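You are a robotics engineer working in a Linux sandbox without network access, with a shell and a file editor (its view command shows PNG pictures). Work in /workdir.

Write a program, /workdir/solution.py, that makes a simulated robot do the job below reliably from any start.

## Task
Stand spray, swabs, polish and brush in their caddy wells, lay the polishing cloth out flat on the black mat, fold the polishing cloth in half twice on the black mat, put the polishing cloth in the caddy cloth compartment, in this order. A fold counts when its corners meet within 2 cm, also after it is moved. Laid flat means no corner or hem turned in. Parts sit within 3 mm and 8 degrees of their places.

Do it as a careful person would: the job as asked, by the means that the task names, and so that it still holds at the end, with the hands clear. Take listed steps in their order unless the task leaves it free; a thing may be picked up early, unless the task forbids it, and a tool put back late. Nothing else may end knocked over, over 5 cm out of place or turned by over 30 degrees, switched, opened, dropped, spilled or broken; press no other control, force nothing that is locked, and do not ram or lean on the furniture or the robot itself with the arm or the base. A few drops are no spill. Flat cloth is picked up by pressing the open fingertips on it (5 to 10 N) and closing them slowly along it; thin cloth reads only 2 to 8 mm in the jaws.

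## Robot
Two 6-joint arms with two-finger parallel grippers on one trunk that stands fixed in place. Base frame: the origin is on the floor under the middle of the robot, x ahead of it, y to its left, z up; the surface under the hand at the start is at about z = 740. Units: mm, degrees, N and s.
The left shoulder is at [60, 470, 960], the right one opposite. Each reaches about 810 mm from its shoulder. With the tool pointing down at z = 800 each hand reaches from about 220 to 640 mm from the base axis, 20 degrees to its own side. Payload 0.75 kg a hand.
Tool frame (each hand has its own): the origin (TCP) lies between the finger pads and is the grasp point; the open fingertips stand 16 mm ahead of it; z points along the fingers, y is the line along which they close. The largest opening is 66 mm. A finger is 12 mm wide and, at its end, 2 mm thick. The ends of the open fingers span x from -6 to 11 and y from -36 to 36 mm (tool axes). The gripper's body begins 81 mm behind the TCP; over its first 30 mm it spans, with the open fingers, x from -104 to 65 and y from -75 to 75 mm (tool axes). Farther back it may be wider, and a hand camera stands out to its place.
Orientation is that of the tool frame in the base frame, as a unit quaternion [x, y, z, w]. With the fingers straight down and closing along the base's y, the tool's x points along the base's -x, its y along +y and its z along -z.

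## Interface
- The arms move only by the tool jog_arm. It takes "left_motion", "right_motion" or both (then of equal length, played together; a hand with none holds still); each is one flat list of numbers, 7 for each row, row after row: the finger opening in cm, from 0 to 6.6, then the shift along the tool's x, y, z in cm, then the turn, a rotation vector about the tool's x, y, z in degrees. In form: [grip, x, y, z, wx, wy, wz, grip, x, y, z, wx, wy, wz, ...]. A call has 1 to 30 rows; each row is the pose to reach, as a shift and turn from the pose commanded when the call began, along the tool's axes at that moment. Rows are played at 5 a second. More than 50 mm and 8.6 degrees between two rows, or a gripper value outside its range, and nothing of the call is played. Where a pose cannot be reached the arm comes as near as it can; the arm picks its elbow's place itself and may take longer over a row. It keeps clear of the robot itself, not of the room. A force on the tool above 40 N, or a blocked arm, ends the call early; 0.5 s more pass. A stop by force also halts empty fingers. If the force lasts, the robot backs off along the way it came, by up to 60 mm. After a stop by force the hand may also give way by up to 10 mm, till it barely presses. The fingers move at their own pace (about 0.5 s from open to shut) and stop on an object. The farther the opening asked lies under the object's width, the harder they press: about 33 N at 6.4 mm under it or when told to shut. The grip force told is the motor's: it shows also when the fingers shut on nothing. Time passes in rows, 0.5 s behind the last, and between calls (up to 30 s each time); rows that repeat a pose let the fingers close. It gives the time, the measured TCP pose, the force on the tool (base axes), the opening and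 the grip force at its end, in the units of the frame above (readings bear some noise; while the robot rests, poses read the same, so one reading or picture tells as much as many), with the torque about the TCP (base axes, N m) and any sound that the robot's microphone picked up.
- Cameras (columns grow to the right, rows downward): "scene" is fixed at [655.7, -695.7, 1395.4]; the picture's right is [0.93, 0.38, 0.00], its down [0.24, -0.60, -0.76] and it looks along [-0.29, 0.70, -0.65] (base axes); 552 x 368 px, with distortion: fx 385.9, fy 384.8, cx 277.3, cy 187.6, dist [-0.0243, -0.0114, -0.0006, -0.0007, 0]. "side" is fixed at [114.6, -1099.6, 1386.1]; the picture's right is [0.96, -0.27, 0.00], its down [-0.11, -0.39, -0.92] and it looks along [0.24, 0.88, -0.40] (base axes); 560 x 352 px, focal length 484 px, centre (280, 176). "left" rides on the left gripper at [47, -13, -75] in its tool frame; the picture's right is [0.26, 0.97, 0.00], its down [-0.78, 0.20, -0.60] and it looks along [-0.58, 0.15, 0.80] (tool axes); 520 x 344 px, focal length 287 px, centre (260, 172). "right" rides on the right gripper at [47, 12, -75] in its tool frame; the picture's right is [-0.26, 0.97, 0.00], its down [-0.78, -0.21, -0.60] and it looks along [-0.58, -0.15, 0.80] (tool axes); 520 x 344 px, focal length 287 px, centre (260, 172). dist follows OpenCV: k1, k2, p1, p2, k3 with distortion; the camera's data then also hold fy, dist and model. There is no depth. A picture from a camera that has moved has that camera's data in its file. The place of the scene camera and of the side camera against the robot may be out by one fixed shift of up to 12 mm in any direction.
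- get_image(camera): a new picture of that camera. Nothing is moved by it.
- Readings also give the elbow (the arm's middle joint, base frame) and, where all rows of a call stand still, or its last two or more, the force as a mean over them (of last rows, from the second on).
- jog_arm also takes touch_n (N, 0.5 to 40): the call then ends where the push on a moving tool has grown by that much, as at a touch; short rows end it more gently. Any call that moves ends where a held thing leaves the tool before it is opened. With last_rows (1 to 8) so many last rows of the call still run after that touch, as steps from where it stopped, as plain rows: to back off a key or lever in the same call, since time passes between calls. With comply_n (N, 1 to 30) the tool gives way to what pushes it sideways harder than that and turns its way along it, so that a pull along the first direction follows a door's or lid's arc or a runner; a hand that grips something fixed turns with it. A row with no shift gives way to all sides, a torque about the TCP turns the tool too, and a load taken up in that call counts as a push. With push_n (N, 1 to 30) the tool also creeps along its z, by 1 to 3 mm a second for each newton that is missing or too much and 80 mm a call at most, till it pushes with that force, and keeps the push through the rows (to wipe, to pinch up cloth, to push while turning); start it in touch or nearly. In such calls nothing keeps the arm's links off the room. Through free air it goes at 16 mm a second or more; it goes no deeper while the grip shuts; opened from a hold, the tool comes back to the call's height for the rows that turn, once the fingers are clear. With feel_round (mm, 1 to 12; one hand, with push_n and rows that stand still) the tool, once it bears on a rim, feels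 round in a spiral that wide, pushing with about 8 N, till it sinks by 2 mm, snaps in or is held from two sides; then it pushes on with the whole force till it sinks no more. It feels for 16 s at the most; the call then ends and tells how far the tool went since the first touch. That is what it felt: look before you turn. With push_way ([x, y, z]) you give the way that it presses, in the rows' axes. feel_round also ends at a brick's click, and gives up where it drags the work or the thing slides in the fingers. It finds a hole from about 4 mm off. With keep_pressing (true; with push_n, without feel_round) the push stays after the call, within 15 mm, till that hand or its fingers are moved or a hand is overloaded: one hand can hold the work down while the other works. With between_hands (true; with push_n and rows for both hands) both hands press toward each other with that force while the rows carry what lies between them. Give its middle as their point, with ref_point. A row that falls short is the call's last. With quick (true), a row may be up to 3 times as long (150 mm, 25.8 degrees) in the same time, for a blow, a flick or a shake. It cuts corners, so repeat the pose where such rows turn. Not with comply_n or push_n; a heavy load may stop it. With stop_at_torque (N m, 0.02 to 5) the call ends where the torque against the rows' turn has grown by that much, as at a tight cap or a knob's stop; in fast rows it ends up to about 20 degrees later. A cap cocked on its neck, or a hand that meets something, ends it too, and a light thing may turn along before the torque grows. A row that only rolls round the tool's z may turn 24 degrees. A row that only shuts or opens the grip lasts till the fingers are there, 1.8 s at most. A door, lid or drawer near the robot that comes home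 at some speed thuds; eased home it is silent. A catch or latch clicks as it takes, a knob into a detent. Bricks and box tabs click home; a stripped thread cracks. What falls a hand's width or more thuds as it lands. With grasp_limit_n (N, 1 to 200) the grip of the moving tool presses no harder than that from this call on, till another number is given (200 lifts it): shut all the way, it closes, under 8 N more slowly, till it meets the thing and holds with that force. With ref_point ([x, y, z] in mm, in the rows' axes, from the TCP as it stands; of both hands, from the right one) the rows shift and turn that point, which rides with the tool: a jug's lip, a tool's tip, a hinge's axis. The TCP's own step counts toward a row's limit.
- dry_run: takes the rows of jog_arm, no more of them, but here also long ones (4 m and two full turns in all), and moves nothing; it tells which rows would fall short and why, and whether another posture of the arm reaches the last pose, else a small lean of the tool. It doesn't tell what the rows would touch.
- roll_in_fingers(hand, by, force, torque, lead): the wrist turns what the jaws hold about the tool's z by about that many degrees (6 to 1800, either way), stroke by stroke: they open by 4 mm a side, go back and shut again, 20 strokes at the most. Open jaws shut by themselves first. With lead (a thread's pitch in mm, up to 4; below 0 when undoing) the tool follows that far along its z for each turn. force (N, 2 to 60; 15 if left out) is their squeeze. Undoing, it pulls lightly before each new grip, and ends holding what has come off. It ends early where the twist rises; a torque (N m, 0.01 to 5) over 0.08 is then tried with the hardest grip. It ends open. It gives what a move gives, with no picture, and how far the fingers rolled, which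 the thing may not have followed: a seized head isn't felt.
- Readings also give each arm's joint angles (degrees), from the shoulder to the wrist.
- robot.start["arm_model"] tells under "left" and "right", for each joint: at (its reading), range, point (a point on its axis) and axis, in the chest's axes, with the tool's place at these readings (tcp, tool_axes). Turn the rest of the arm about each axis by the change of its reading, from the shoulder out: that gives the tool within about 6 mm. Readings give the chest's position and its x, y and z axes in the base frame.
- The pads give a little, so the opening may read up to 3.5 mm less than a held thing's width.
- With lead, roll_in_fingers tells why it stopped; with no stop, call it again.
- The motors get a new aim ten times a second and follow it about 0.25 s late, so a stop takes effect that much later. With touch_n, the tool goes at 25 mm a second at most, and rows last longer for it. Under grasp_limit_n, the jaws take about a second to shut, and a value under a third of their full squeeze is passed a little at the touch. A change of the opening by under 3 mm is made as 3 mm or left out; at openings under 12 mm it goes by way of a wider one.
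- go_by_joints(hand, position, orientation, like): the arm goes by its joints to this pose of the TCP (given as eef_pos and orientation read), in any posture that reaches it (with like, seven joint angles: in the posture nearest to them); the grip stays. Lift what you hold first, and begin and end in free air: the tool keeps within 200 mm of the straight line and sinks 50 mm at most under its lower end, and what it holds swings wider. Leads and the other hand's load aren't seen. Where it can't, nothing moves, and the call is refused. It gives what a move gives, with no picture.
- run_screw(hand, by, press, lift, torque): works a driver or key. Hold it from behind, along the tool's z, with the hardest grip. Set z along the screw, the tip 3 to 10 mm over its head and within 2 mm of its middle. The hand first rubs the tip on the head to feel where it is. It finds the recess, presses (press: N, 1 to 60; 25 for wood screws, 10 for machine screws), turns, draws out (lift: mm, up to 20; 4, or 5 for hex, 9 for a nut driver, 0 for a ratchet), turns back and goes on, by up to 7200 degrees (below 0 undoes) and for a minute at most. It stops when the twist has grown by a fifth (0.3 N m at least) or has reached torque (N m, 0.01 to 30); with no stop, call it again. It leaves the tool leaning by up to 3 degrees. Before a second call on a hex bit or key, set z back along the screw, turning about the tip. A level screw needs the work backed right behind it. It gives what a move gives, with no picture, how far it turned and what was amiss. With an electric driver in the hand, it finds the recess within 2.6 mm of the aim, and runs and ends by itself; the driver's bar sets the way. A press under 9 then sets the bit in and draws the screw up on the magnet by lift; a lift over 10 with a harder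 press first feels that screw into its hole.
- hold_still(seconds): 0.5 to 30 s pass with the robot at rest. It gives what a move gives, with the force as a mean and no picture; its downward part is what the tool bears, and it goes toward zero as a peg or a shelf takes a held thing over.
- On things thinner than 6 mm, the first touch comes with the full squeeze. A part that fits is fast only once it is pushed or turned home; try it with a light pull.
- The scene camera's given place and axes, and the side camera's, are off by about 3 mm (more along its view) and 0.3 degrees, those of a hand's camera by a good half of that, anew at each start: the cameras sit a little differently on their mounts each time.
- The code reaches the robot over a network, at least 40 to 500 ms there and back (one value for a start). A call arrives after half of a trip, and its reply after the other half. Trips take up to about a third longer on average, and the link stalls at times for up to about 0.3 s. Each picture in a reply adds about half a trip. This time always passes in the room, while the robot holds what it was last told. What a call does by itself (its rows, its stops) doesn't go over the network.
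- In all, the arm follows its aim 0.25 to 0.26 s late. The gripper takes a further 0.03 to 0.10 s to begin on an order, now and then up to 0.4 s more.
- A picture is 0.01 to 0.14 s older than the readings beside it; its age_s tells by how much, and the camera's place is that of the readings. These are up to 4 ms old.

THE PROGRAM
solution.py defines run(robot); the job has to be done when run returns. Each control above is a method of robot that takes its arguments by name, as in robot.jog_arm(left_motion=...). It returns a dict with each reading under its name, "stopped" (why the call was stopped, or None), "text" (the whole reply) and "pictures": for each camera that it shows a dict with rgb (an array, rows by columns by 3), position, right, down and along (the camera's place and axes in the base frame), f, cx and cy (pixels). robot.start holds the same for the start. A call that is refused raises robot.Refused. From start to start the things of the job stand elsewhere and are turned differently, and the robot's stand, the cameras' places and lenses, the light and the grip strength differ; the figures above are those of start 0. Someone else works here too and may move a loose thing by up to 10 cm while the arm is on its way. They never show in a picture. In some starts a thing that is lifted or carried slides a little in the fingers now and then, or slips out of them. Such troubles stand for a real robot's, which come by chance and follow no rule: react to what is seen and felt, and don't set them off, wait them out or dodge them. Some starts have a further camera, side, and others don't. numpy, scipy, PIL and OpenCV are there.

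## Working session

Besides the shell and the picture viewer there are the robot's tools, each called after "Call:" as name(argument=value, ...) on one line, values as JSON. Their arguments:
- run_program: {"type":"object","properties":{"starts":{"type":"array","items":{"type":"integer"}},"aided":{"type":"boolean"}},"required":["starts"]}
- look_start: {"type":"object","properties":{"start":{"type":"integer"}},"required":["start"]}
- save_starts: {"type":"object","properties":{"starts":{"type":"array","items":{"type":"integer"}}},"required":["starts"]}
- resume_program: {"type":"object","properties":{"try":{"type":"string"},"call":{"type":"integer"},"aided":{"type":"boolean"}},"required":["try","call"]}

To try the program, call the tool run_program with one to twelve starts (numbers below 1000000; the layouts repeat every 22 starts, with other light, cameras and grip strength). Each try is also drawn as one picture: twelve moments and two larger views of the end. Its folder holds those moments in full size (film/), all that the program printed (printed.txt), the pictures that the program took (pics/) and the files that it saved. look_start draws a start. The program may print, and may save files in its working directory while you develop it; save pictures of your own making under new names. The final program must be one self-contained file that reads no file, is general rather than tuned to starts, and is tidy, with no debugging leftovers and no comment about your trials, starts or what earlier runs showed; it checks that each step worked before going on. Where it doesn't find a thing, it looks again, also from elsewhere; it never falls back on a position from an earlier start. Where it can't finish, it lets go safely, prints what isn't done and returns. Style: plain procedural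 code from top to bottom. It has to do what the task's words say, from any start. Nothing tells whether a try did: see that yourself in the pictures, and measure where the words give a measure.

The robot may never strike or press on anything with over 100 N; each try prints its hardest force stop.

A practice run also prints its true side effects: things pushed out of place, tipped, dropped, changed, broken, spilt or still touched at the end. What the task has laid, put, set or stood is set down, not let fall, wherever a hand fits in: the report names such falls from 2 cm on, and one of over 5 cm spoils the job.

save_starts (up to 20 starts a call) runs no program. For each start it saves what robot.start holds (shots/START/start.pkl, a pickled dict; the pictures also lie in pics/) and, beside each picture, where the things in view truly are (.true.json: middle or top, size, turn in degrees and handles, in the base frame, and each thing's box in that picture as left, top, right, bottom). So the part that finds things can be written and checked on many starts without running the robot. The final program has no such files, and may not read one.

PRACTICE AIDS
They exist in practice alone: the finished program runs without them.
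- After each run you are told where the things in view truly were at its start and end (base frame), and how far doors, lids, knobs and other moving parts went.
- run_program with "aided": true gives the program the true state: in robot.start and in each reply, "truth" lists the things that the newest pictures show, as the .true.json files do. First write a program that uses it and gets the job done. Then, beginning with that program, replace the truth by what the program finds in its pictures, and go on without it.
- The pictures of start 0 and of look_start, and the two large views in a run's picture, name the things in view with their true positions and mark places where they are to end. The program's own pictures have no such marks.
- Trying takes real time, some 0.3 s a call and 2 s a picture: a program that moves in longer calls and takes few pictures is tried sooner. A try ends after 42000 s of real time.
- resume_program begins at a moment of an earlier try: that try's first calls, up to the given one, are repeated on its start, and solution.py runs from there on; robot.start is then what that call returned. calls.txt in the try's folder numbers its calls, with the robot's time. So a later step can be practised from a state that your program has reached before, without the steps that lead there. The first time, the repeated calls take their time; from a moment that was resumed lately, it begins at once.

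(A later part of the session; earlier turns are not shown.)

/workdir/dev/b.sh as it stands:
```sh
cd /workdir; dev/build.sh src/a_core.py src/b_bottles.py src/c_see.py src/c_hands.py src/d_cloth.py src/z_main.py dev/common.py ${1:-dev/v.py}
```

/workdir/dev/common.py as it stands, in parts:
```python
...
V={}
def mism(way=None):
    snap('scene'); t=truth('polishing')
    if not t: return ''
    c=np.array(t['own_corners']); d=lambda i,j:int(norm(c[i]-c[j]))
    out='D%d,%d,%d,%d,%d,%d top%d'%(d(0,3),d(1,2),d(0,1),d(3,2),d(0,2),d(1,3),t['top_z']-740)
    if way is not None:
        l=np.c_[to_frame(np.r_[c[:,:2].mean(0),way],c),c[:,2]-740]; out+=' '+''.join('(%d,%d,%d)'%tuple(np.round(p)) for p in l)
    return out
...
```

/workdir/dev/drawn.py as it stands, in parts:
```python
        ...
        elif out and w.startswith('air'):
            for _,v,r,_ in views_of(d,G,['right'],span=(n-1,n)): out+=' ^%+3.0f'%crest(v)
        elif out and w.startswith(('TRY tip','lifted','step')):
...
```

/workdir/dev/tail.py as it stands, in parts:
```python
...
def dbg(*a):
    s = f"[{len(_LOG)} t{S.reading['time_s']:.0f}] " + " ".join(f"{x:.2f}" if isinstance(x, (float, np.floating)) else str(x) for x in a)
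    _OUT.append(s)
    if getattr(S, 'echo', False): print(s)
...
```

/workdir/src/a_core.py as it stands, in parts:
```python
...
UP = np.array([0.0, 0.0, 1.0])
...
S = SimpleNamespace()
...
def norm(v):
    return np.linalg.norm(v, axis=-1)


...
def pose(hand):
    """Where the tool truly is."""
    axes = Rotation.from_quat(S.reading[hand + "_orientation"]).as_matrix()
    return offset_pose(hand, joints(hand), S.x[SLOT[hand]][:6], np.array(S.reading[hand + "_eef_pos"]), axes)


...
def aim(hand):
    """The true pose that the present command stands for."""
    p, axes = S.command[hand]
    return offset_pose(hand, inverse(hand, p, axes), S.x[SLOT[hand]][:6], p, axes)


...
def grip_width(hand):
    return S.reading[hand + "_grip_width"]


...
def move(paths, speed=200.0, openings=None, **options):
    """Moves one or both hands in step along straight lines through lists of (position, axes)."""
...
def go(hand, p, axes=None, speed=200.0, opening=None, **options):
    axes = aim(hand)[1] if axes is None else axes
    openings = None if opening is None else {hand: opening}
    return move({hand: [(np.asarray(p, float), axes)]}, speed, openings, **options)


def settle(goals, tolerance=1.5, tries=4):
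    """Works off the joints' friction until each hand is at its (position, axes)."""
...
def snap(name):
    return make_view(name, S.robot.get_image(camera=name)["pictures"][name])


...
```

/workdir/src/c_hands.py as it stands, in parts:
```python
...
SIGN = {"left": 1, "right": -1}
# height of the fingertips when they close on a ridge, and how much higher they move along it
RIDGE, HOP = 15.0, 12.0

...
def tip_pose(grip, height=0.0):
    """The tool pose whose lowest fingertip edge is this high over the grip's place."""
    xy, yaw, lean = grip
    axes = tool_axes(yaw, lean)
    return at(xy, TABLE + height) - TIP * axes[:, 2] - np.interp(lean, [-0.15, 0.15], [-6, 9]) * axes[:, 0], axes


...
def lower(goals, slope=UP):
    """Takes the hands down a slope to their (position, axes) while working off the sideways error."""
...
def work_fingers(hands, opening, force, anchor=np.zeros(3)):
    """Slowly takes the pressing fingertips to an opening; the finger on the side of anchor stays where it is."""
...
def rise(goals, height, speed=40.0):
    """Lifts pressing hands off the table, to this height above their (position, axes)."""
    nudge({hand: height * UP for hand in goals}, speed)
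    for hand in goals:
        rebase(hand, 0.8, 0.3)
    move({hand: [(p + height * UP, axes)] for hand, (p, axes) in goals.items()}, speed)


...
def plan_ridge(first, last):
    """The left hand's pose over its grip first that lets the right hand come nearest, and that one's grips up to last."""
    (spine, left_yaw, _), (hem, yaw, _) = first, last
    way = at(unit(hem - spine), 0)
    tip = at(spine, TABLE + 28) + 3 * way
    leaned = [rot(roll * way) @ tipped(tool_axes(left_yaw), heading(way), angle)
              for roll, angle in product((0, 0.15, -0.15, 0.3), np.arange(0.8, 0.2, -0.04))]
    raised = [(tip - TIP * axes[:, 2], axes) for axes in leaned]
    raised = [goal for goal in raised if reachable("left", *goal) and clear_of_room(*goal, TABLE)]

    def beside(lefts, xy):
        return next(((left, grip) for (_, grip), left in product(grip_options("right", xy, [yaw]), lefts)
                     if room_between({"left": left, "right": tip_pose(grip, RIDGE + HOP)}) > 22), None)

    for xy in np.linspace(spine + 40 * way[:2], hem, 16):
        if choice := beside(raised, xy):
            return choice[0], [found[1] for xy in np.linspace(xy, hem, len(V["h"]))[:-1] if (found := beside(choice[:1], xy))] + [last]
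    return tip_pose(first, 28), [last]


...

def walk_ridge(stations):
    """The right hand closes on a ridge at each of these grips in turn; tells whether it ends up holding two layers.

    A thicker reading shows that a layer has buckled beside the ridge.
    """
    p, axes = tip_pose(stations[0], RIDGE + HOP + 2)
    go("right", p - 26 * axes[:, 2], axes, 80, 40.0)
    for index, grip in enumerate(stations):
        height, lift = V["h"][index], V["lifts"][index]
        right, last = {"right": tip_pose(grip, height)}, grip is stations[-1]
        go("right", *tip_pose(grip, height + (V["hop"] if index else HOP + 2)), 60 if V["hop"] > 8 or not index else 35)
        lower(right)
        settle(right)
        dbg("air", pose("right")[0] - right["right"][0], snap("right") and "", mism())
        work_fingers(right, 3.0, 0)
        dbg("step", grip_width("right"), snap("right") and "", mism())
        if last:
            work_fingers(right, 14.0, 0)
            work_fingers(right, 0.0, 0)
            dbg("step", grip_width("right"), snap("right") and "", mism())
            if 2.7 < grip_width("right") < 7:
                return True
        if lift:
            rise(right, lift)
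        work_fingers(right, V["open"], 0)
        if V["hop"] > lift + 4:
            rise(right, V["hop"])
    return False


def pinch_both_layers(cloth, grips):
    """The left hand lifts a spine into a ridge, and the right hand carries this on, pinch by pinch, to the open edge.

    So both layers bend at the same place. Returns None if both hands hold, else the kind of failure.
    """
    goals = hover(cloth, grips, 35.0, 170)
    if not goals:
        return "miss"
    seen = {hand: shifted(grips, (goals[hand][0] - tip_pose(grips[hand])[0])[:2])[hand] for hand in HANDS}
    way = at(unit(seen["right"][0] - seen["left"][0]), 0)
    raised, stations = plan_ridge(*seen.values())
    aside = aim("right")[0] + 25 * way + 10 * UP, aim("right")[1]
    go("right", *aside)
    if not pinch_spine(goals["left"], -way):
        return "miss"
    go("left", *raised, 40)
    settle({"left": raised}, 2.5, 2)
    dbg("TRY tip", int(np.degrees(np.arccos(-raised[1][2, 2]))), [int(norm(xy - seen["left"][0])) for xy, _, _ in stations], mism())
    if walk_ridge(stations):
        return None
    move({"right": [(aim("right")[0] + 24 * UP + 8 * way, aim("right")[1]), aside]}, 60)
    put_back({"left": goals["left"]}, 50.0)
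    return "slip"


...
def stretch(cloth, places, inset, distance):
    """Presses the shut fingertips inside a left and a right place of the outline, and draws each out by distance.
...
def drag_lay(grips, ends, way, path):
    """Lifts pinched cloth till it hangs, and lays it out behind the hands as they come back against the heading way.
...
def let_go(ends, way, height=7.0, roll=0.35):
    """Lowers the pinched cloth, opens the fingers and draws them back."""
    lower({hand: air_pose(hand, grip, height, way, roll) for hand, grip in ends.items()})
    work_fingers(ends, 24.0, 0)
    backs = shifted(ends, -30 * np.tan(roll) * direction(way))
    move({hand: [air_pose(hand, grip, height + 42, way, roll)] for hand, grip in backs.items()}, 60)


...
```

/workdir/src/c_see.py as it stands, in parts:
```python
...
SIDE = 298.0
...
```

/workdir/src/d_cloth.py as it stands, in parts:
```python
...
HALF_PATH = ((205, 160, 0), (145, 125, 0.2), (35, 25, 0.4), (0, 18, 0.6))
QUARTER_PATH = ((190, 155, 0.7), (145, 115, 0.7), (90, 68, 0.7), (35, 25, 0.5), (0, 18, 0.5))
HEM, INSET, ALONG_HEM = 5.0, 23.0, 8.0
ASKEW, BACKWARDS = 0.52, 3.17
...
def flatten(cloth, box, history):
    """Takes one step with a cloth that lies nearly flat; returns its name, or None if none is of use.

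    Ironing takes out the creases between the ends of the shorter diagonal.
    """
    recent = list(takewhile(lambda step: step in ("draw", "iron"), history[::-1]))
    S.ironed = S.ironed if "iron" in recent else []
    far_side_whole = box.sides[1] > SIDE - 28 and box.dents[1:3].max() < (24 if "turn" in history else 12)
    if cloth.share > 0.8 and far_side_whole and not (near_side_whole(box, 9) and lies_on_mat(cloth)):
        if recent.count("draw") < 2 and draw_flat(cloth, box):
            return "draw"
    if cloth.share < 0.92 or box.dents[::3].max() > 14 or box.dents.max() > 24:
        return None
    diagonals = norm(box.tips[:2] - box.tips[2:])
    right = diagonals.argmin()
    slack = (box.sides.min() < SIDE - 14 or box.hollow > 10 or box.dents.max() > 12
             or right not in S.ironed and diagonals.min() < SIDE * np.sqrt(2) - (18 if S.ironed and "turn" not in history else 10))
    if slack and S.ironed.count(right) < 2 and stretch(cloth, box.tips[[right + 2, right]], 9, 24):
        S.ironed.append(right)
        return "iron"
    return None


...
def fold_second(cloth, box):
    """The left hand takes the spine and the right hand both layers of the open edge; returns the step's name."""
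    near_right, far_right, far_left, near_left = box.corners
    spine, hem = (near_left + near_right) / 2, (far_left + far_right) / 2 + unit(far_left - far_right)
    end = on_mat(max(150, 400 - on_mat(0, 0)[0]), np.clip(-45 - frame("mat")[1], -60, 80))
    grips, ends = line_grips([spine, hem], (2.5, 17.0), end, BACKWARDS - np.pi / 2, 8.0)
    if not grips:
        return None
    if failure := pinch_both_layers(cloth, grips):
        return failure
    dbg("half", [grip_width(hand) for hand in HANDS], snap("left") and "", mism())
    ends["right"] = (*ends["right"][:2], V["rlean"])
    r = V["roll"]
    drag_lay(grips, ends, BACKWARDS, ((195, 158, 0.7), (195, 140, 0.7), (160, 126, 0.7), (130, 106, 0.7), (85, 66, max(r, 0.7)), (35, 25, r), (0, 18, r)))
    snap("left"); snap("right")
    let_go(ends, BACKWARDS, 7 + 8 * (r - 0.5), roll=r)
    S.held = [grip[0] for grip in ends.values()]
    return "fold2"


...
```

```bash
cd /workdir && python3 - <<'EOF'
p='src/c_hands.py'; s=open(p).read()
a=s.index('def walk_ridge'); b=s.index('def pinch_both_layers')
s=s[:a]+'''def walk_ridge(stations):
    """The right hand closes on a ridge at each of these grips in turn; tells whether it ends up holding two layers.

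    In between, the fingers open only so far that they still keep the ridge upright.
    """
    p, axes = tip_pose(stations[0], RIDGE + LIFT + 2)
    go("right", p - 26 * axes[:, 2], axes, 80, 40.0)
    go("right", p, axes, 60)
    for index, grip in enumerate(stations):
        right = {"right": tip_pose(grip, RIDGE)}
        if index:
            work_fingers(right, V["open"], 0)
            go("right", *tip_pose(grip, RIDGE + 4), 35)
        lower(right)
        settle(right)
        dbg("air", pose("right")[0] - right["right"][0], snap("right") and "")
        work_fingers(right, 3.0, 0)
        dbg("step", grip_width("right"), snap("right") and "", mism())
        if index < 2:
            rise(right, LIFT / (index + 1))
    for _ in range(3):
        work_fingers(right, 14.0, 0)
        work_fingers(right, 0.0, 0)
        dbg("step", grip_width("right"), snap("right") and "", mism())
        if grip_width("right") < 5:
            break
    return 2.7 < grip_width("right") < 6


'''+s[b:]
s=s.replace('np.linspace(xy, hem, len(V["h"]))[:-1]','np.linspace(xy, hem, V["n"])[:-1]')
s=s.replace('''# height of the fingertips when they close on a ridge, and how much higher they move along it
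RIDGE, HOP = 15.0, 12.0''','''# height of the fingertips when they close on a ridge, and by how much they lift it at first
RIDGE, LIFT = 15.0, 12.0''').replace('RIDGE + HOP','RIDGE + LIFT')
s=s.replace('''    move({"right": [(aim("right")[0] + 24 * UP + 8 * way, aim("right")[1]), aside]}, 60)''','''    work_fingers(["right"], 40.0, 0)
    move({"right": [(aim("right")[0] + 36 * UP + 8 * way, aim("right")[1]), aside]}, 60)''')
open(p,'w').write(s)
p='src/d_cloth.py'; s=open(p).read()
a=s.index('    ends["right"] = (*ends["right"][:2], V["rlean"])'); b=s.index('    S.held = [grip[0] for grip in ends.values()]\n    return "fold2"')
s=s[:a]+'''    # the farther the hand rolls over, the less the layers stagger, and leaning lets it roll farther
    ends["right"] = (*ends["right"][:2], -0.38)
    drag_lay(grips, ends, BACKWARDS, QUARTER_PATH)
    let_go(ends, BACKWARDS, 9.5, 0.8)
'''+s[b:]
s=s.replace('QUARTER_PATH = ((190, 155, 0.7), (145, 115, 0.7), (90, 68, 0.7), (35, 25, 0.5), (0, 18, 0.5))','''QUARTER_PATH = ((195, 158, 0.7), (195, 140, 0.7), (160, 126, 0.7), (130, 106, 0.7), (85, 66, 0.8), (35, 25, 0.8),
                (0, 18, 0.8))''')
s=s.replace('''    diagonals = norm(box.tips[:2] - box.tips[2:])
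    right = diagonals.argmin()
''','''    missing = SIDE * np.sqrt(2) - norm(box.tips[:2] - box.tips[2:])
    right = missing.argmax()
''').replace('''diagonals.min() < SIDE * np.sqrt(2) - (18 if S.ironed and "turn" not in history else 10))''','''missing[right] > (18 if S.ironed and "turn" not in history else 10))''')
s=s.replace('''    if slack and S.ironed.count(right) < 2 and stretch(cloth, box.tips[[right + 2, right]], 9, 24):''','''    distance = np.clip(missing[right] / 2 + 13, 19, 32)
    if slack and S.ironed.count(right) < 2 and stretch(cloth, box.tips[[right + 2, right]], 9, distance):''')
open(p,'w').write(s)
EOF
cat > dev/v.py <<'EOF'
STARTS=[836,837,843,844,846,848,851,852,853,854,855,856]
def variant(k):
    V.update(steps=14)
    V.update([dict(n=4,open=23.),dict(n=5,open=19.)][k%2])
    dbg('variant',V)
def stop_here(history,cloth,box):
    return len(_LOG)>700
EOF
sed -i 's/span=(n-1,n))/span=(n-("046" in d),n))/' dev/drawn.py
sh dev/b.sh; timeout 500 python dev/t_mock.py 836 837 843 844 846 848 851 852 853 854 855 856 2>&1 | cut -c1-200 | grep -E 'EXC|==|calls|stow' | paste - - - | cut -c1-170
```

```text
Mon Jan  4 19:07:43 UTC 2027
== 836	   stow True  route [ -84.8 -262.1  -70.   -40.    63.    29. ] [ 4.7 34.7  0.4]	   t 373 calls 240 cpu 6
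== 837	   stow True  route [ -85.  -265.3  -70.   -40.    63.    29. ] [ 5.4 35.   0.5]	   t 375 calls 243 cpu 5
== 843	   stow True  route [ -83.2 -262.3  -70.   -40.    63.    29. ] [ 3.8 34.9  0.4]	   t 373 calls 239 cpu 6
== 844	   stow True  route [ -83.9 -337.2  -80.   -40.    63.    29. ] [ 4.4 40.6  0.4]	   t 376 calls 243 cpu 6
== 846	   stow True  route [ -61.  -231.1  -50.   -40.    63.    29. ] [ 7.7 33.8  4.8]	   t 371 calls 239 cpu 5
== 848	   stow True  route [ -87.9 -215.5  -60.   -40.    63.    29. ] [ 8.8 29.   0.4]	   t 375 calls 244 cpu 5
== 851	   stow True  route [ -81.7 -253.8  -60.   -40.    63.    29. ] [ 1.7 32.1  1.6]	   t 372 calls 239 cpu 5
== 852	   stow True  route [ -78.9 -288.   -70.   -40.    63.    29. ] [-1.2 36.6  1.1]	   t 375 calls 243 cpu 5
== 853	   stow True  route [ -84.3 -226.2  -60.   -40.    63.    29. ] [ 4.5 29.7  0.7]	   t 372 calls 239 cpu 5
== 854	   stow True  route [ -81.5 -274.3  -70.   -40.    63.    29. ] [ 1.5 35.6  0.7]	   t 376 calls 243 cpu 5
== 855	   stow True  route [ -85.3 -251.9  -70.   -40.    63.    29. ] [ 6.6 34.3  0.2]	   t 372 calls 239 cpu 5
== 856	   stow True  route [ -83.7 -243.6  -60.   -40.    63.    29. ] [ 3.7 31.2  1.3]	   t 376 calls 243 cpu 5
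```

Call:
run_program(starts=[836,837,843,844,846,848,851,852,853,854,855,856], aided=true)

```text
start 836: the program ran to its end; ended at 750 s after 562 calls; force stops 0; side effects: none; picture: runs/047_start836/film.png
truly, at the start (base frame, mm): spray bottle middle [293.0, 143.0, 791.0], turned 93.0 degrees; swab tube middle [340.0, 249.0, 781.0], turned -36.0 degrees; polish bottle middle [308.0, 427.0, 777.0], turned 44.0 degrees; lens brush middle [363.0, 410.0, 780.0], turned -122.0 degrees; polishing cloth middle [544.0, -66.0, 756.0], its own corners [[564.0, 45.0, 741.0], [556.0, -48.0, 741.0], [621.0, -171.0, 745.0], [433.0, -35.0, 741.0]], 31% lying open; black mat top [479.0, -76.0, 740.0], turned -93.0 degrees; caddy cloth compartment top [495.0, 229.0, 744.0], turned -93.0 degrees; disc care caddy middle [497.0, 269.0, 753.0], turned -93.0 degrees
truly, at the end (base frame, mm): spray bottle middle [577.0, 363.0, 795.0], turned 144.0 degrees; swab tube middle [527.0, 367.0, 785.0], turned -1.0 degrees; polish bottle middle [479.0, 369.0, 781.0], turned 51.0 degrees; lens brush middle [434.0, 372.0, 784.0], turned -113.0 degrees; polishing cloth middle [516.0, 233.0, 751.0], its own corners [[447.0, 166.0, 746.0], [446.0, 169.0, 754.0], [439.0, 174.0, 747.0], [438.0, 175.0, 745.0]], 25% lying open; black mat top [479.0, -76.0, 740.0], turned -93.0 degrees; caddy cloth compartment top [496.0, 229.0, 744.0], turned -93.0 degrees; disc care caddy middle [498.0, 268.0, 753.0], turned -93.0 degrees

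start 837: the program ran to its end; ended at 723 s after 572 calls; force stops 0; side effects: none; picture: runs/047_start837/film.png
truly, at the start (base frame, mm): spray bottle middle [348.0, 228.0, 791.0], turned -140.0 degrees; swab tube middle [366.0, 93.0, 781.0], turned 29.0 degrees; polish bottle middle [323.0, 313.0, 777.0], turned 102.0 degrees; lens brush middle [309.0, 402.0, 780.0], turned -59.0 degrees; polishing cloth middle [595.0, -124.0, 753.0], its own corners [[610.0, -9.0, 741.0], [605.0, -108.0, 741.0], [635.0, -265.0, 741.0], [472.0, -119.0, 741.0]], 35% lying open; black mat top [494.0, -73.0, 740.0], turned -94.0 degrees; caddy cloth compartment top [515.0, 232.0, 744.0], turned -94.0 degrees; disc care caddy middle [517.0, 271.0, 753.0], turned -94.0 degrees
truly, at the end (base frame, mm): spray bottle middle [599.0, 365.0, 795.0], turned -105.0 degrees; swab tube middle [550.0, 369.0, 785.0], turned 75.0 degrees; polish bottle middle [501.0, 373.0, 781.0], turned 124.0 degrees; lens brush middle [457.0, 376.0, 784.0], turned -46.0 degrees; polishing cloth middle [532.0, 237.0, 750.0], its own corners [[464.0, 165.0, 745.0], [461.0, 171.0, 753.0], [457.0, 176.0, 749.0], [458.0, 172.0, 747.0]], 26% lying open; black mat top [494.0, -73.0, 740.0], turned -94.0 degrees; caddy cloth compartment top [515.0, 232.0, 744.0], turned -94.0 degrees; disc care caddy middle [518.0, 271.0, 753.0], turned -94.0 degrees

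start 843: the program ran to its end; ended at 704 s after 562 calls; force stops 0; side effects: none; picture: runs/047_start843/film.png
truly, at the start (base frame, mm): spray bottle middle [363.0, 90.0, 791.0], turned 99.0 degrees; swab tube middle [296.0, 154.0, 781.0], turned -126.0 degrees; polish bottle middle [328.0, 336.0, 777.0], turned 17.0 degrees; lens brush middle [328.0, 419.0, 780.0], turned -91.0 degrees; polishing cloth middle [528.0, -193.0, 753.0], its own corners [[525.0, -74.0, 741.0], [539.0, -170.0, 741.0], [633.0, -315.0, 741.0], [415.0, -202.0, 741.0]], 34% lying open; black mat top [487.0, -75.0, 740.0], turned -92.0 degrees; caddy cloth compartment top [498.0, 230.0, 744.0], turned -92.0 degrees; disc care caddy middle [500.0, 270.0, 753.0], turned -92.0 degrees
truly, at the end (base frame, mm): spray bottle middle [577.0, 366.0, 795.0], turned 147.0 degrees; swab tube middle [528.0, 368.0, 785.0], turned -79.0 degrees; polish bottle middle [480.0, 370.0, 781.0], turned 41.0 degrees; lens brush middle [436.0, 372.0, 784.0], turned -81.0 degrees; polishing cloth middle [520.0, 237.0, 748.0], its own corners [[460.0, 156.0, 746.0], [457.0, 164.0, 753.0], [451.0, 166.0, 748.0], [453.0, 161.0, 747.0]], 26% lying open; black mat top [487.0, -75.0, 740.0], turned -92.0 degrees; caddy cloth compartment top [499.0, 230.0, 744.0], turned -92.0 degrees; disc care caddy middle [500.0, 270.0, 753.0], turned -92.0 degrees

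start 844: the program ran to its end; ended at 911 s after 571 calls; force stops 0; side effects: none; picture: runs/047_start844/film.png
truly, at the start (base frame, mm): spray bottle middle [331.0, 79.0, 791.0], turned 134.0 degrees; swab tube middle [369.0, 365.0, 781.0], turned -70.0 degrees; polish bottle middle [374.0, 302.0, 777.0], turned 165.0 degrees; lens brush middle [312.0, 407.0, 780.0], turned -84.0 degrees; polishing cloth middle [509.0, -42.0, 755.0], its own corners [[483.0, 60.0, 743.0], [514.0, -13.0, 741.0], [611.0, -158.0, 741.0], [397.0, -59.0, 743.0]], 33% lying open; black mat top [491.0, 0.0, 740.0], turned -93.0 degrees; caddy cloth compartment top [509.0, 305.0, 744.0], turned -93.0 degrees; disc care caddy middle [512.0, 344.0, 753.0], turned -93.0 degrees
truly, at the end (base frame, mm): spray bottle middle [592.0, 439.0, 795.0], turned -173.0 degrees; swab tube middle [542.0, 442.0, 785.0], turned -16.0 degrees; polish bottle middle [495.0, 445.0, 781.0], turned -170.0 degrees; lens brush middle [450.0, 448.0, 784.0], turned -72.0 degrees; polishing cloth middle [530.0, 315.0, 748.0], its own corners [[459.0, 244.0, 747.0], [475.0, 240.0, 751.0], [455.0, 244.0, 750.0], [456.0, 247.0, 749.0]], 25% lying open; black mat top [491.0, 0.0, 740.0], turned -93.0 degrees; caddy cloth compartment top [510.0, 305.0, 744.0], turned -94.0 degrees; disc care caddy middle [512.0, 344.0, 753.0], turned -94.0 degrees

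start 846: the program ran to its end; ended at 729 s after 578 calls; force stops 0; side effects: none; picture: runs/047_start846/film.png
truly, at the start (base frame, mm): spray bottle middle [405.0, 45.0, 791.0], turned -75.0 degrees; swab tube middle [369.0, -42.0, 781.0], turned -133.0 degrees; polish bottle middle [325.0, 430.0, 777.0], turned -161.0 degrees; lens brush middle [437.0, 420.0, 780.0], turned -86.0 degrees; polishing cloth middle [497.0, -122.0, 755.0], its own corners [[472.0, -15.0, 741.0], [507.0, -93.0, 741.0], [601.0, -238.0, 741.0], [385.0, -130.0, 741.0]], 34% lying open; black mat top [438.0, -108.0, 740.0], turned -96.0 degrees; caddy cloth compartment top [471.0, 196.0, 744.0], turned -96.0 degrees; disc care caddy middle [475.0, 235.0, 753.0], turned -96.0 degrees
truly, at the end (base frame, mm): spray bottle middle [560.0, 325.0, 795.0], turned -29.0 degrees; swab tube middle [511.0, 332.0, 785.0], turned -81.0 degrees; polish bottle middle [463.0, 337.0, 781.0], turned -158.0 degrees; lens brush middle [419.0, 341.0, 784.0], turned -84.0 degrees; polishing cloth middle [496.0, 201.0, 749.0], its own corners [[436.0, 121.0, 745.0], [432.0, 130.0, 755.0], [422.0, 133.0, 749.0], [431.0, 123.0, 747.0]], 25% lying open; black mat top [438.0, -108.0, 740.0], turned -96.0 degrees; caddy cloth compartment top [471.0, 196.0, 744.0], turned -96.0 degrees; disc care caddy middle [476.0, 235.0, 753.0], turned -96.0 degrees

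start 848: the program ran to its end; ended at 654 s after 569 calls; force stops 0; side effects: none; picture: runs/047_start848/film.png
truly, at the start (base frame, mm): spray bottle middle [338.0, 296.0, 791.0], turned -32.0 degrees; swab tube middle [366.0, -94.0, 781.0], turned -118.0 degrees; polish bottle middle [346.0, 166.0, 777.0], turned 159.0 degrees; lens brush middle [361.0, 237.0, 780.0], turned -106.0 degrees; polishing cloth middle [467.0, -124.0, 755.0], its own corners [[441.0, -15.0, 741.0], [472.0, -101.0, 741.0], [580.0, -206.0, 741.0], [351.0, -170.0, 741.0]], 32% lying open; black mat top [471.0, -124.0, 740.0], turned -97.0 degrees; caddy cloth compartment top [508.0, 179.0, 744.0], turned -97.0 degrees; disc care caddy middle [513.0, 219.0, 753.0], turned -97.0 degrees
truly, at the end (base frame, mm): spray bottle middle [598.0, 308.0, 795.0], turned -6.0 degrees; swab tube middle [549.0, 314.0, 785.0], turned -64.0 degrees; polish bottle middle [501.0, 320.0, 781.0], turned -147.0 degrees; lens brush middle [457.0, 326.0, 784.0], turned -75.0 degrees; polishing cloth middle [530.0, 187.0, 749.0], its own corners [[462.0, 112.0, 746.0], [457.0, 124.0, 755.0], [452.0, 130.0, 747.0], [458.0, 142.0, 746.0]], 26% lying open; black mat top [471.0, -124.0, 740.0], turned -97.0 degrees; caddy cloth compartment top [508.0, 179.0, 744.0], turned -97.0 degrees; disc care caddy middle [513.0, 218.0, 753.0], turned -97.0 degrees

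start 851: the program ran to its end; ended at 860 s after 567 calls; force stops 0; side effects: none; picture: runs/047_start851/film.png
truly, at the start (base frame, mm): spray bottle middle [325.0, 218.0, 791.0], turned 66.0 degrees; swab tube middle [335.0, 2.0, 781.0], turned 157.0 degrees; polish bottle middle [280.0, 367.0, 777.0], turned -107.0 degrees; lens brush middle [316.0, 268.0, 780.0], turned -74.0 degrees; polishing cloth middle [505.0, -55.0, 755.0], its own corners [[452.0, 45.0, 741.0], [514.0, -38.0, 741.0], [636.0, -148.0, 741.0], [403.0, -117.0, 741.0]], 33% lying open; black mat top [483.0, -83.0, 740.0], turned -90.0 degrees; caddy cloth compartment top [485.0, 222.0, 744.0], turned -90.0 degrees; disc care caddy middle [485.0, 262.0, 753.0], turned -90.0 degrees
truly, at the end (base frame, mm): spray bottle middle [560.0, 360.0, 795.0], turned 140.0 degrees; swab tube middle [509.0, 361.0, 785.0], turned -144.0 degrees; polish bottle middle [462.0, 361.0, 781.0], turned -82.0 degrees; lens brush middle [417.0, 362.0, 784.0], turned -34.0 degrees; polishing cloth middle [499.0, 233.0, 749.0], its own corners [[436.0, 152.0, 746.0], [430.0, 168.0, 755.0], [425.0, 170.0, 751.0], [431.0, 157.0, 748.0]], 26% lying open; black mat top [483.0, -83.0, 740.0], turned -90.0 degrees; caddy cloth compartment top [485.0, 222.0, 744.0], turned -90.0 degrees; disc care caddy middle [485.0, 262.0, 753.0], turned -90.0 degrees

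start 852: the program ran to its end; ended at 1050 s after 722 calls; force stops 0; side effects: none; picture: runs/047_start852/film.png
truly, at the start (base frame, mm): spray bottle middle [330.0, 233.0, 791.0], turned 69.0 degrees; swab tube middle [329.0, 68.0, 781.0], turned -58.0 degrees; polish bottle middle [317.0, 324.0, 777.0], turned 139.0 degrees; lens brush middle [268.0, 302.0, 780.0], turned -93.0 degrees; polishing cloth middle [500.0, -26.0, 756.0], its own corners [[456.0, 73.0, 741.0], [500.0, -6.0, 741.0], [612.0, -134.0, 741.0], [393.0, -34.0, 741.0]], 33% lying open; black mat top [504.0, -48.0, 740.0], turned -87.0 degrees; caddy cloth compartment top [487.0, 257.0, 744.0], turned -87.0 degrees; disc care caddy middle [485.0, 297.0, 753.0], turned -87.0 degrees
truly, at the end (base frame, mm): spray bottle middle [553.0, 399.0, 795.0], turned 114.0 degrees; swab tube middle [503.0, 397.0, 785.0], turned -8.0 degrees; polish bottle middle [456.0, 394.0, 781.0], turned 128.0 degrees; lens brush middle [411.0, 392.0, 784.0], turned -51.0 degrees; polishing cloth middle [507.0, 266.0, 749.0], its own corners [[457.0, 179.0, 746.0], [451.0, 187.0, 752.0], [439.0, 189.0, 750.0], [442.0, 193.0, 745.0]], 26% lying open; black mat top [504.0, -48.0, 740.0], turned -87.0 degrees; caddy cloth compartment top [487.0, 257.0, 744.0], turned -87.0 degrees; disc care caddy middle [485.0, 296.0, 753.0], turned -87.0 degrees

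start 853: the program ran to its end; ended at 718 s after 575 calls; force stops 0; side effects: none; picture: runs/047_start853/film.png
truly, at the start (base frame, mm): spray bottle middle [334.0, 394.0, 791.0], turned -92.0 degrees; swab tube middle [291.0, 144.0, 781.0], turned 20.0 degrees; polish bottle middle [377.0, 21.0, 777.0], turned -98.0 degrees; lens brush middle [301.0, 232.0, 780.0], turned -96.0 degrees; polishing cloth middle [498.0, -131.0, 754.0], its own corners [[500.0, -20.0, 741.0], [517.0, -117.0, 741.0], [577.0, -278.0, 741.0], [370.0, -123.0, 741.0]], 38% lying open; black mat top [475.0, -112.0, 740.0], turned -93.0 degrees; caddy cloth compartment top [493.0, 193.0, 744.0], turned -93.0 degrees; disc care caddy middle [496.0, 233.0, 753.0], turned -93.0 degrees
truly, at the end (base frame, mm): spray bottle middle [575.0, 328.0, 795.0], turned -81.0 degrees; swab tube middle [527.0, 331.0, 785.0], turned 72.0 degrees; polish bottle middle [478.0, 333.0, 781.0], turned -47.0 degrees; lens brush middle [434.0, 336.0, 784.0], turned -59.0 degrees; polishing cloth middle [515.0, 201.0, 748.0], its own corners [[453.0, 121.0, 746.0], [450.0, 133.0, 758.0], [441.0, 134.0, 751.0], [448.0, 123.0, 747.0]], 26% lying open; black mat top [475.0, -112.0, 740.0], turned -93.0 degrees; caddy cloth compartment top [494.0, 193.0, 744.0], turned -93.0 degrees; disc care caddy middle [496.0, 232.0, 753.0], turned -93.0 degrees

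start 854: the program ran to its end; ended at 786 s after 590 calls; force stops 0; side effects: none; picture: runs/047_start854/film.png
truly, at the start (base frame, mm): spray bottle middle [337.0, 455.0, 791.0], turned 153.0 degrees; swab tube middle [315.0, 227.0, 781.0], turned 14.0 degrees; polish bottle middle [321.0, -3.0, 777.0], turned -7.0 degrees; lens brush middle [319.0, 308.0, 780.0], turned -78.0 degrees; polishing cloth middle [571.0, -34.0, 754.0], its own corners [[547.0, 79.0, 741.0], [579.0, -8.0, 741.0], [673.0, -156.0, 741.0], [459.0, -45.0, 744.0]], 36% lying open; black mat top [486.0, -63.0, 740.0], turned -90.0 degrees; caddy cloth compartment top [488.0, 243.0, 744.0], turned -90.0 degrees; disc care caddy middle [488.0, 282.0, 753.0], turned -90.0 degrees
truly, at the end (base frame, mm): spray bottle middle [564.0, 381.0, 795.0], turned 155.0 degrees; swab tube middle [513.0, 382.0, 785.0], turned 56.0 degrees; polish bottle middle [466.0, 382.0, 781.0], turned 54.0 degrees; lens brush middle [421.0, 383.0, 784.0], turned -46.0 degrees; polishing cloth middle [500.0, 251.0, 748.0], its own corners [[439.0, 168.0, 745.0], [439.0, 181.0, 753.0], [425.0, 187.0, 750.0], [427.0, 176.0, 751.0]], 27% lying open; black mat top [486.0, -63.0, 740.0], turned -90.0 degrees; caddy cloth compartment top [488.0, 243.0, 744.0], turned -90.0 degrees; disc care caddy middle [488.0, 282.0, 753.0], turned -90.0 degrees

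start 855: the program ran to its end; ended at 882 s after 596 calls; force stops 0; side effects: none; picture: runs/047_start855/film.png
truly, at the start (base frame, mm): spray bottle middle [314.0, 316.0, 791.0], turned 150.0 degrees; swab tube middle [447.0, 64.0, 781.0], turned 145.0 degrees; polish bottle middle [337.0, 265.0, 777.0], turned 172.0 degrees; lens brush middle [419.0, 439.0, 780.0], turned -75.0 degrees; polishing cloth middle [475.0, -132.0, 755.0], its own corners [[468.0, -16.0, 741.0], [494.0, -99.0, 741.0], [571.0, -256.0, 741.0], [387.0, -138.0, 741.0]], 35% lying open; black mat top [463.0, -87.0, 740.0], turned -95.0 degrees; caddy cloth compartment top [491.0, 217.0, 744.0], turned -95.0 degrees; disc care caddy middle [494.0, 257.0, 753.0], turned -95.0 degrees
truly, at the end (base frame, mm): spray bottle middle [578.0, 349.0, 795.0], turned -161.0 degrees; swab tube middle [529.0, 353.0, 785.0], turned -174.0 degrees; polish bottle middle [481.0, 358.0, 781.0], turned -156.0 degrees; lens brush middle [436.0, 363.0, 784.0], turned -75.0 degrees; polishing cloth middle [511.0, 223.0, 750.0], its own corners [[442.0, 151.0, 746.0], [441.0, 157.0, 752.0], [435.0, 166.0, 748.0], [438.0, 155.0, 747.0]], 25% lying open; black mat top [463.0, -87.0, 740.0], turned -95.0 degrees; caddy cloth compartment top [491.0, 217.0, 744.0], turned -95.0 degrees; disc care caddy middle [495.0, 256.0, 753.0], turned -95.0 degrees

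start 856: the program ran to its end; ended at 786 s after 627 calls; force stops 0; side effects: none; picture: runs/047_start856/film.png
truly, at the start (base frame, mm): spray bottle middle [323.0, 125.0, 791.0], turned -116.0 degrees; swab tube middle [433.0, 430.0, 781.0], turned 98.0 degrees; polish bottle middle [324.0, 452.0, 777.0], turned -38.0 degrees; lens brush middle [312.0, 247.0, 780.0], turned -62.0 degrees; polishing cloth middle [507.0, -162.0, 754.0], its own corners [[504.0, -54.0, 741.0], [522.0, -134.0, 741.0], [581.0, -305.0, 741.0], [434.0, -156.0, 741.0]], 34% lying open; black mat top [488.0, -94.0, 740.0], turned -92.0 degrees; caddy cloth compartment top [501.0, 211.0, 744.0], turned -92.0 degrees; disc care caddy middle [502.0, 251.0, 753.0], turned -92.0 degrees
truly, at the end (base frame, mm): spray bottle middle [580.0, 348.0, 795.0], turned -65.0 degrees; swab tube middle [531.0, 350.0, 785.0], turned 101.0 degrees; polish bottle middle [484.0, 352.0, 781.0], turned -36.0 degrees; lens brush middle [438.0, 353.0, 784.0], turned -21.0 degrees; polishing cloth middle [515.0, 222.0, 750.0], its own corners [[453.0, 140.0, 746.0], [446.0, 154.0, 746.0], [441.0, 159.0, 745.0], [440.0, 174.0, 746.0]], 26% lying open; black mat top [488.0, -94.0, 740.0], turned -92.0 degrees; caddy cloth compartment top [501.0, 211.0, 744.0], turned -92.0 degrees; disc care caddy middle [502.0, 251.0, 753.0], turned -92.0 degrees
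```

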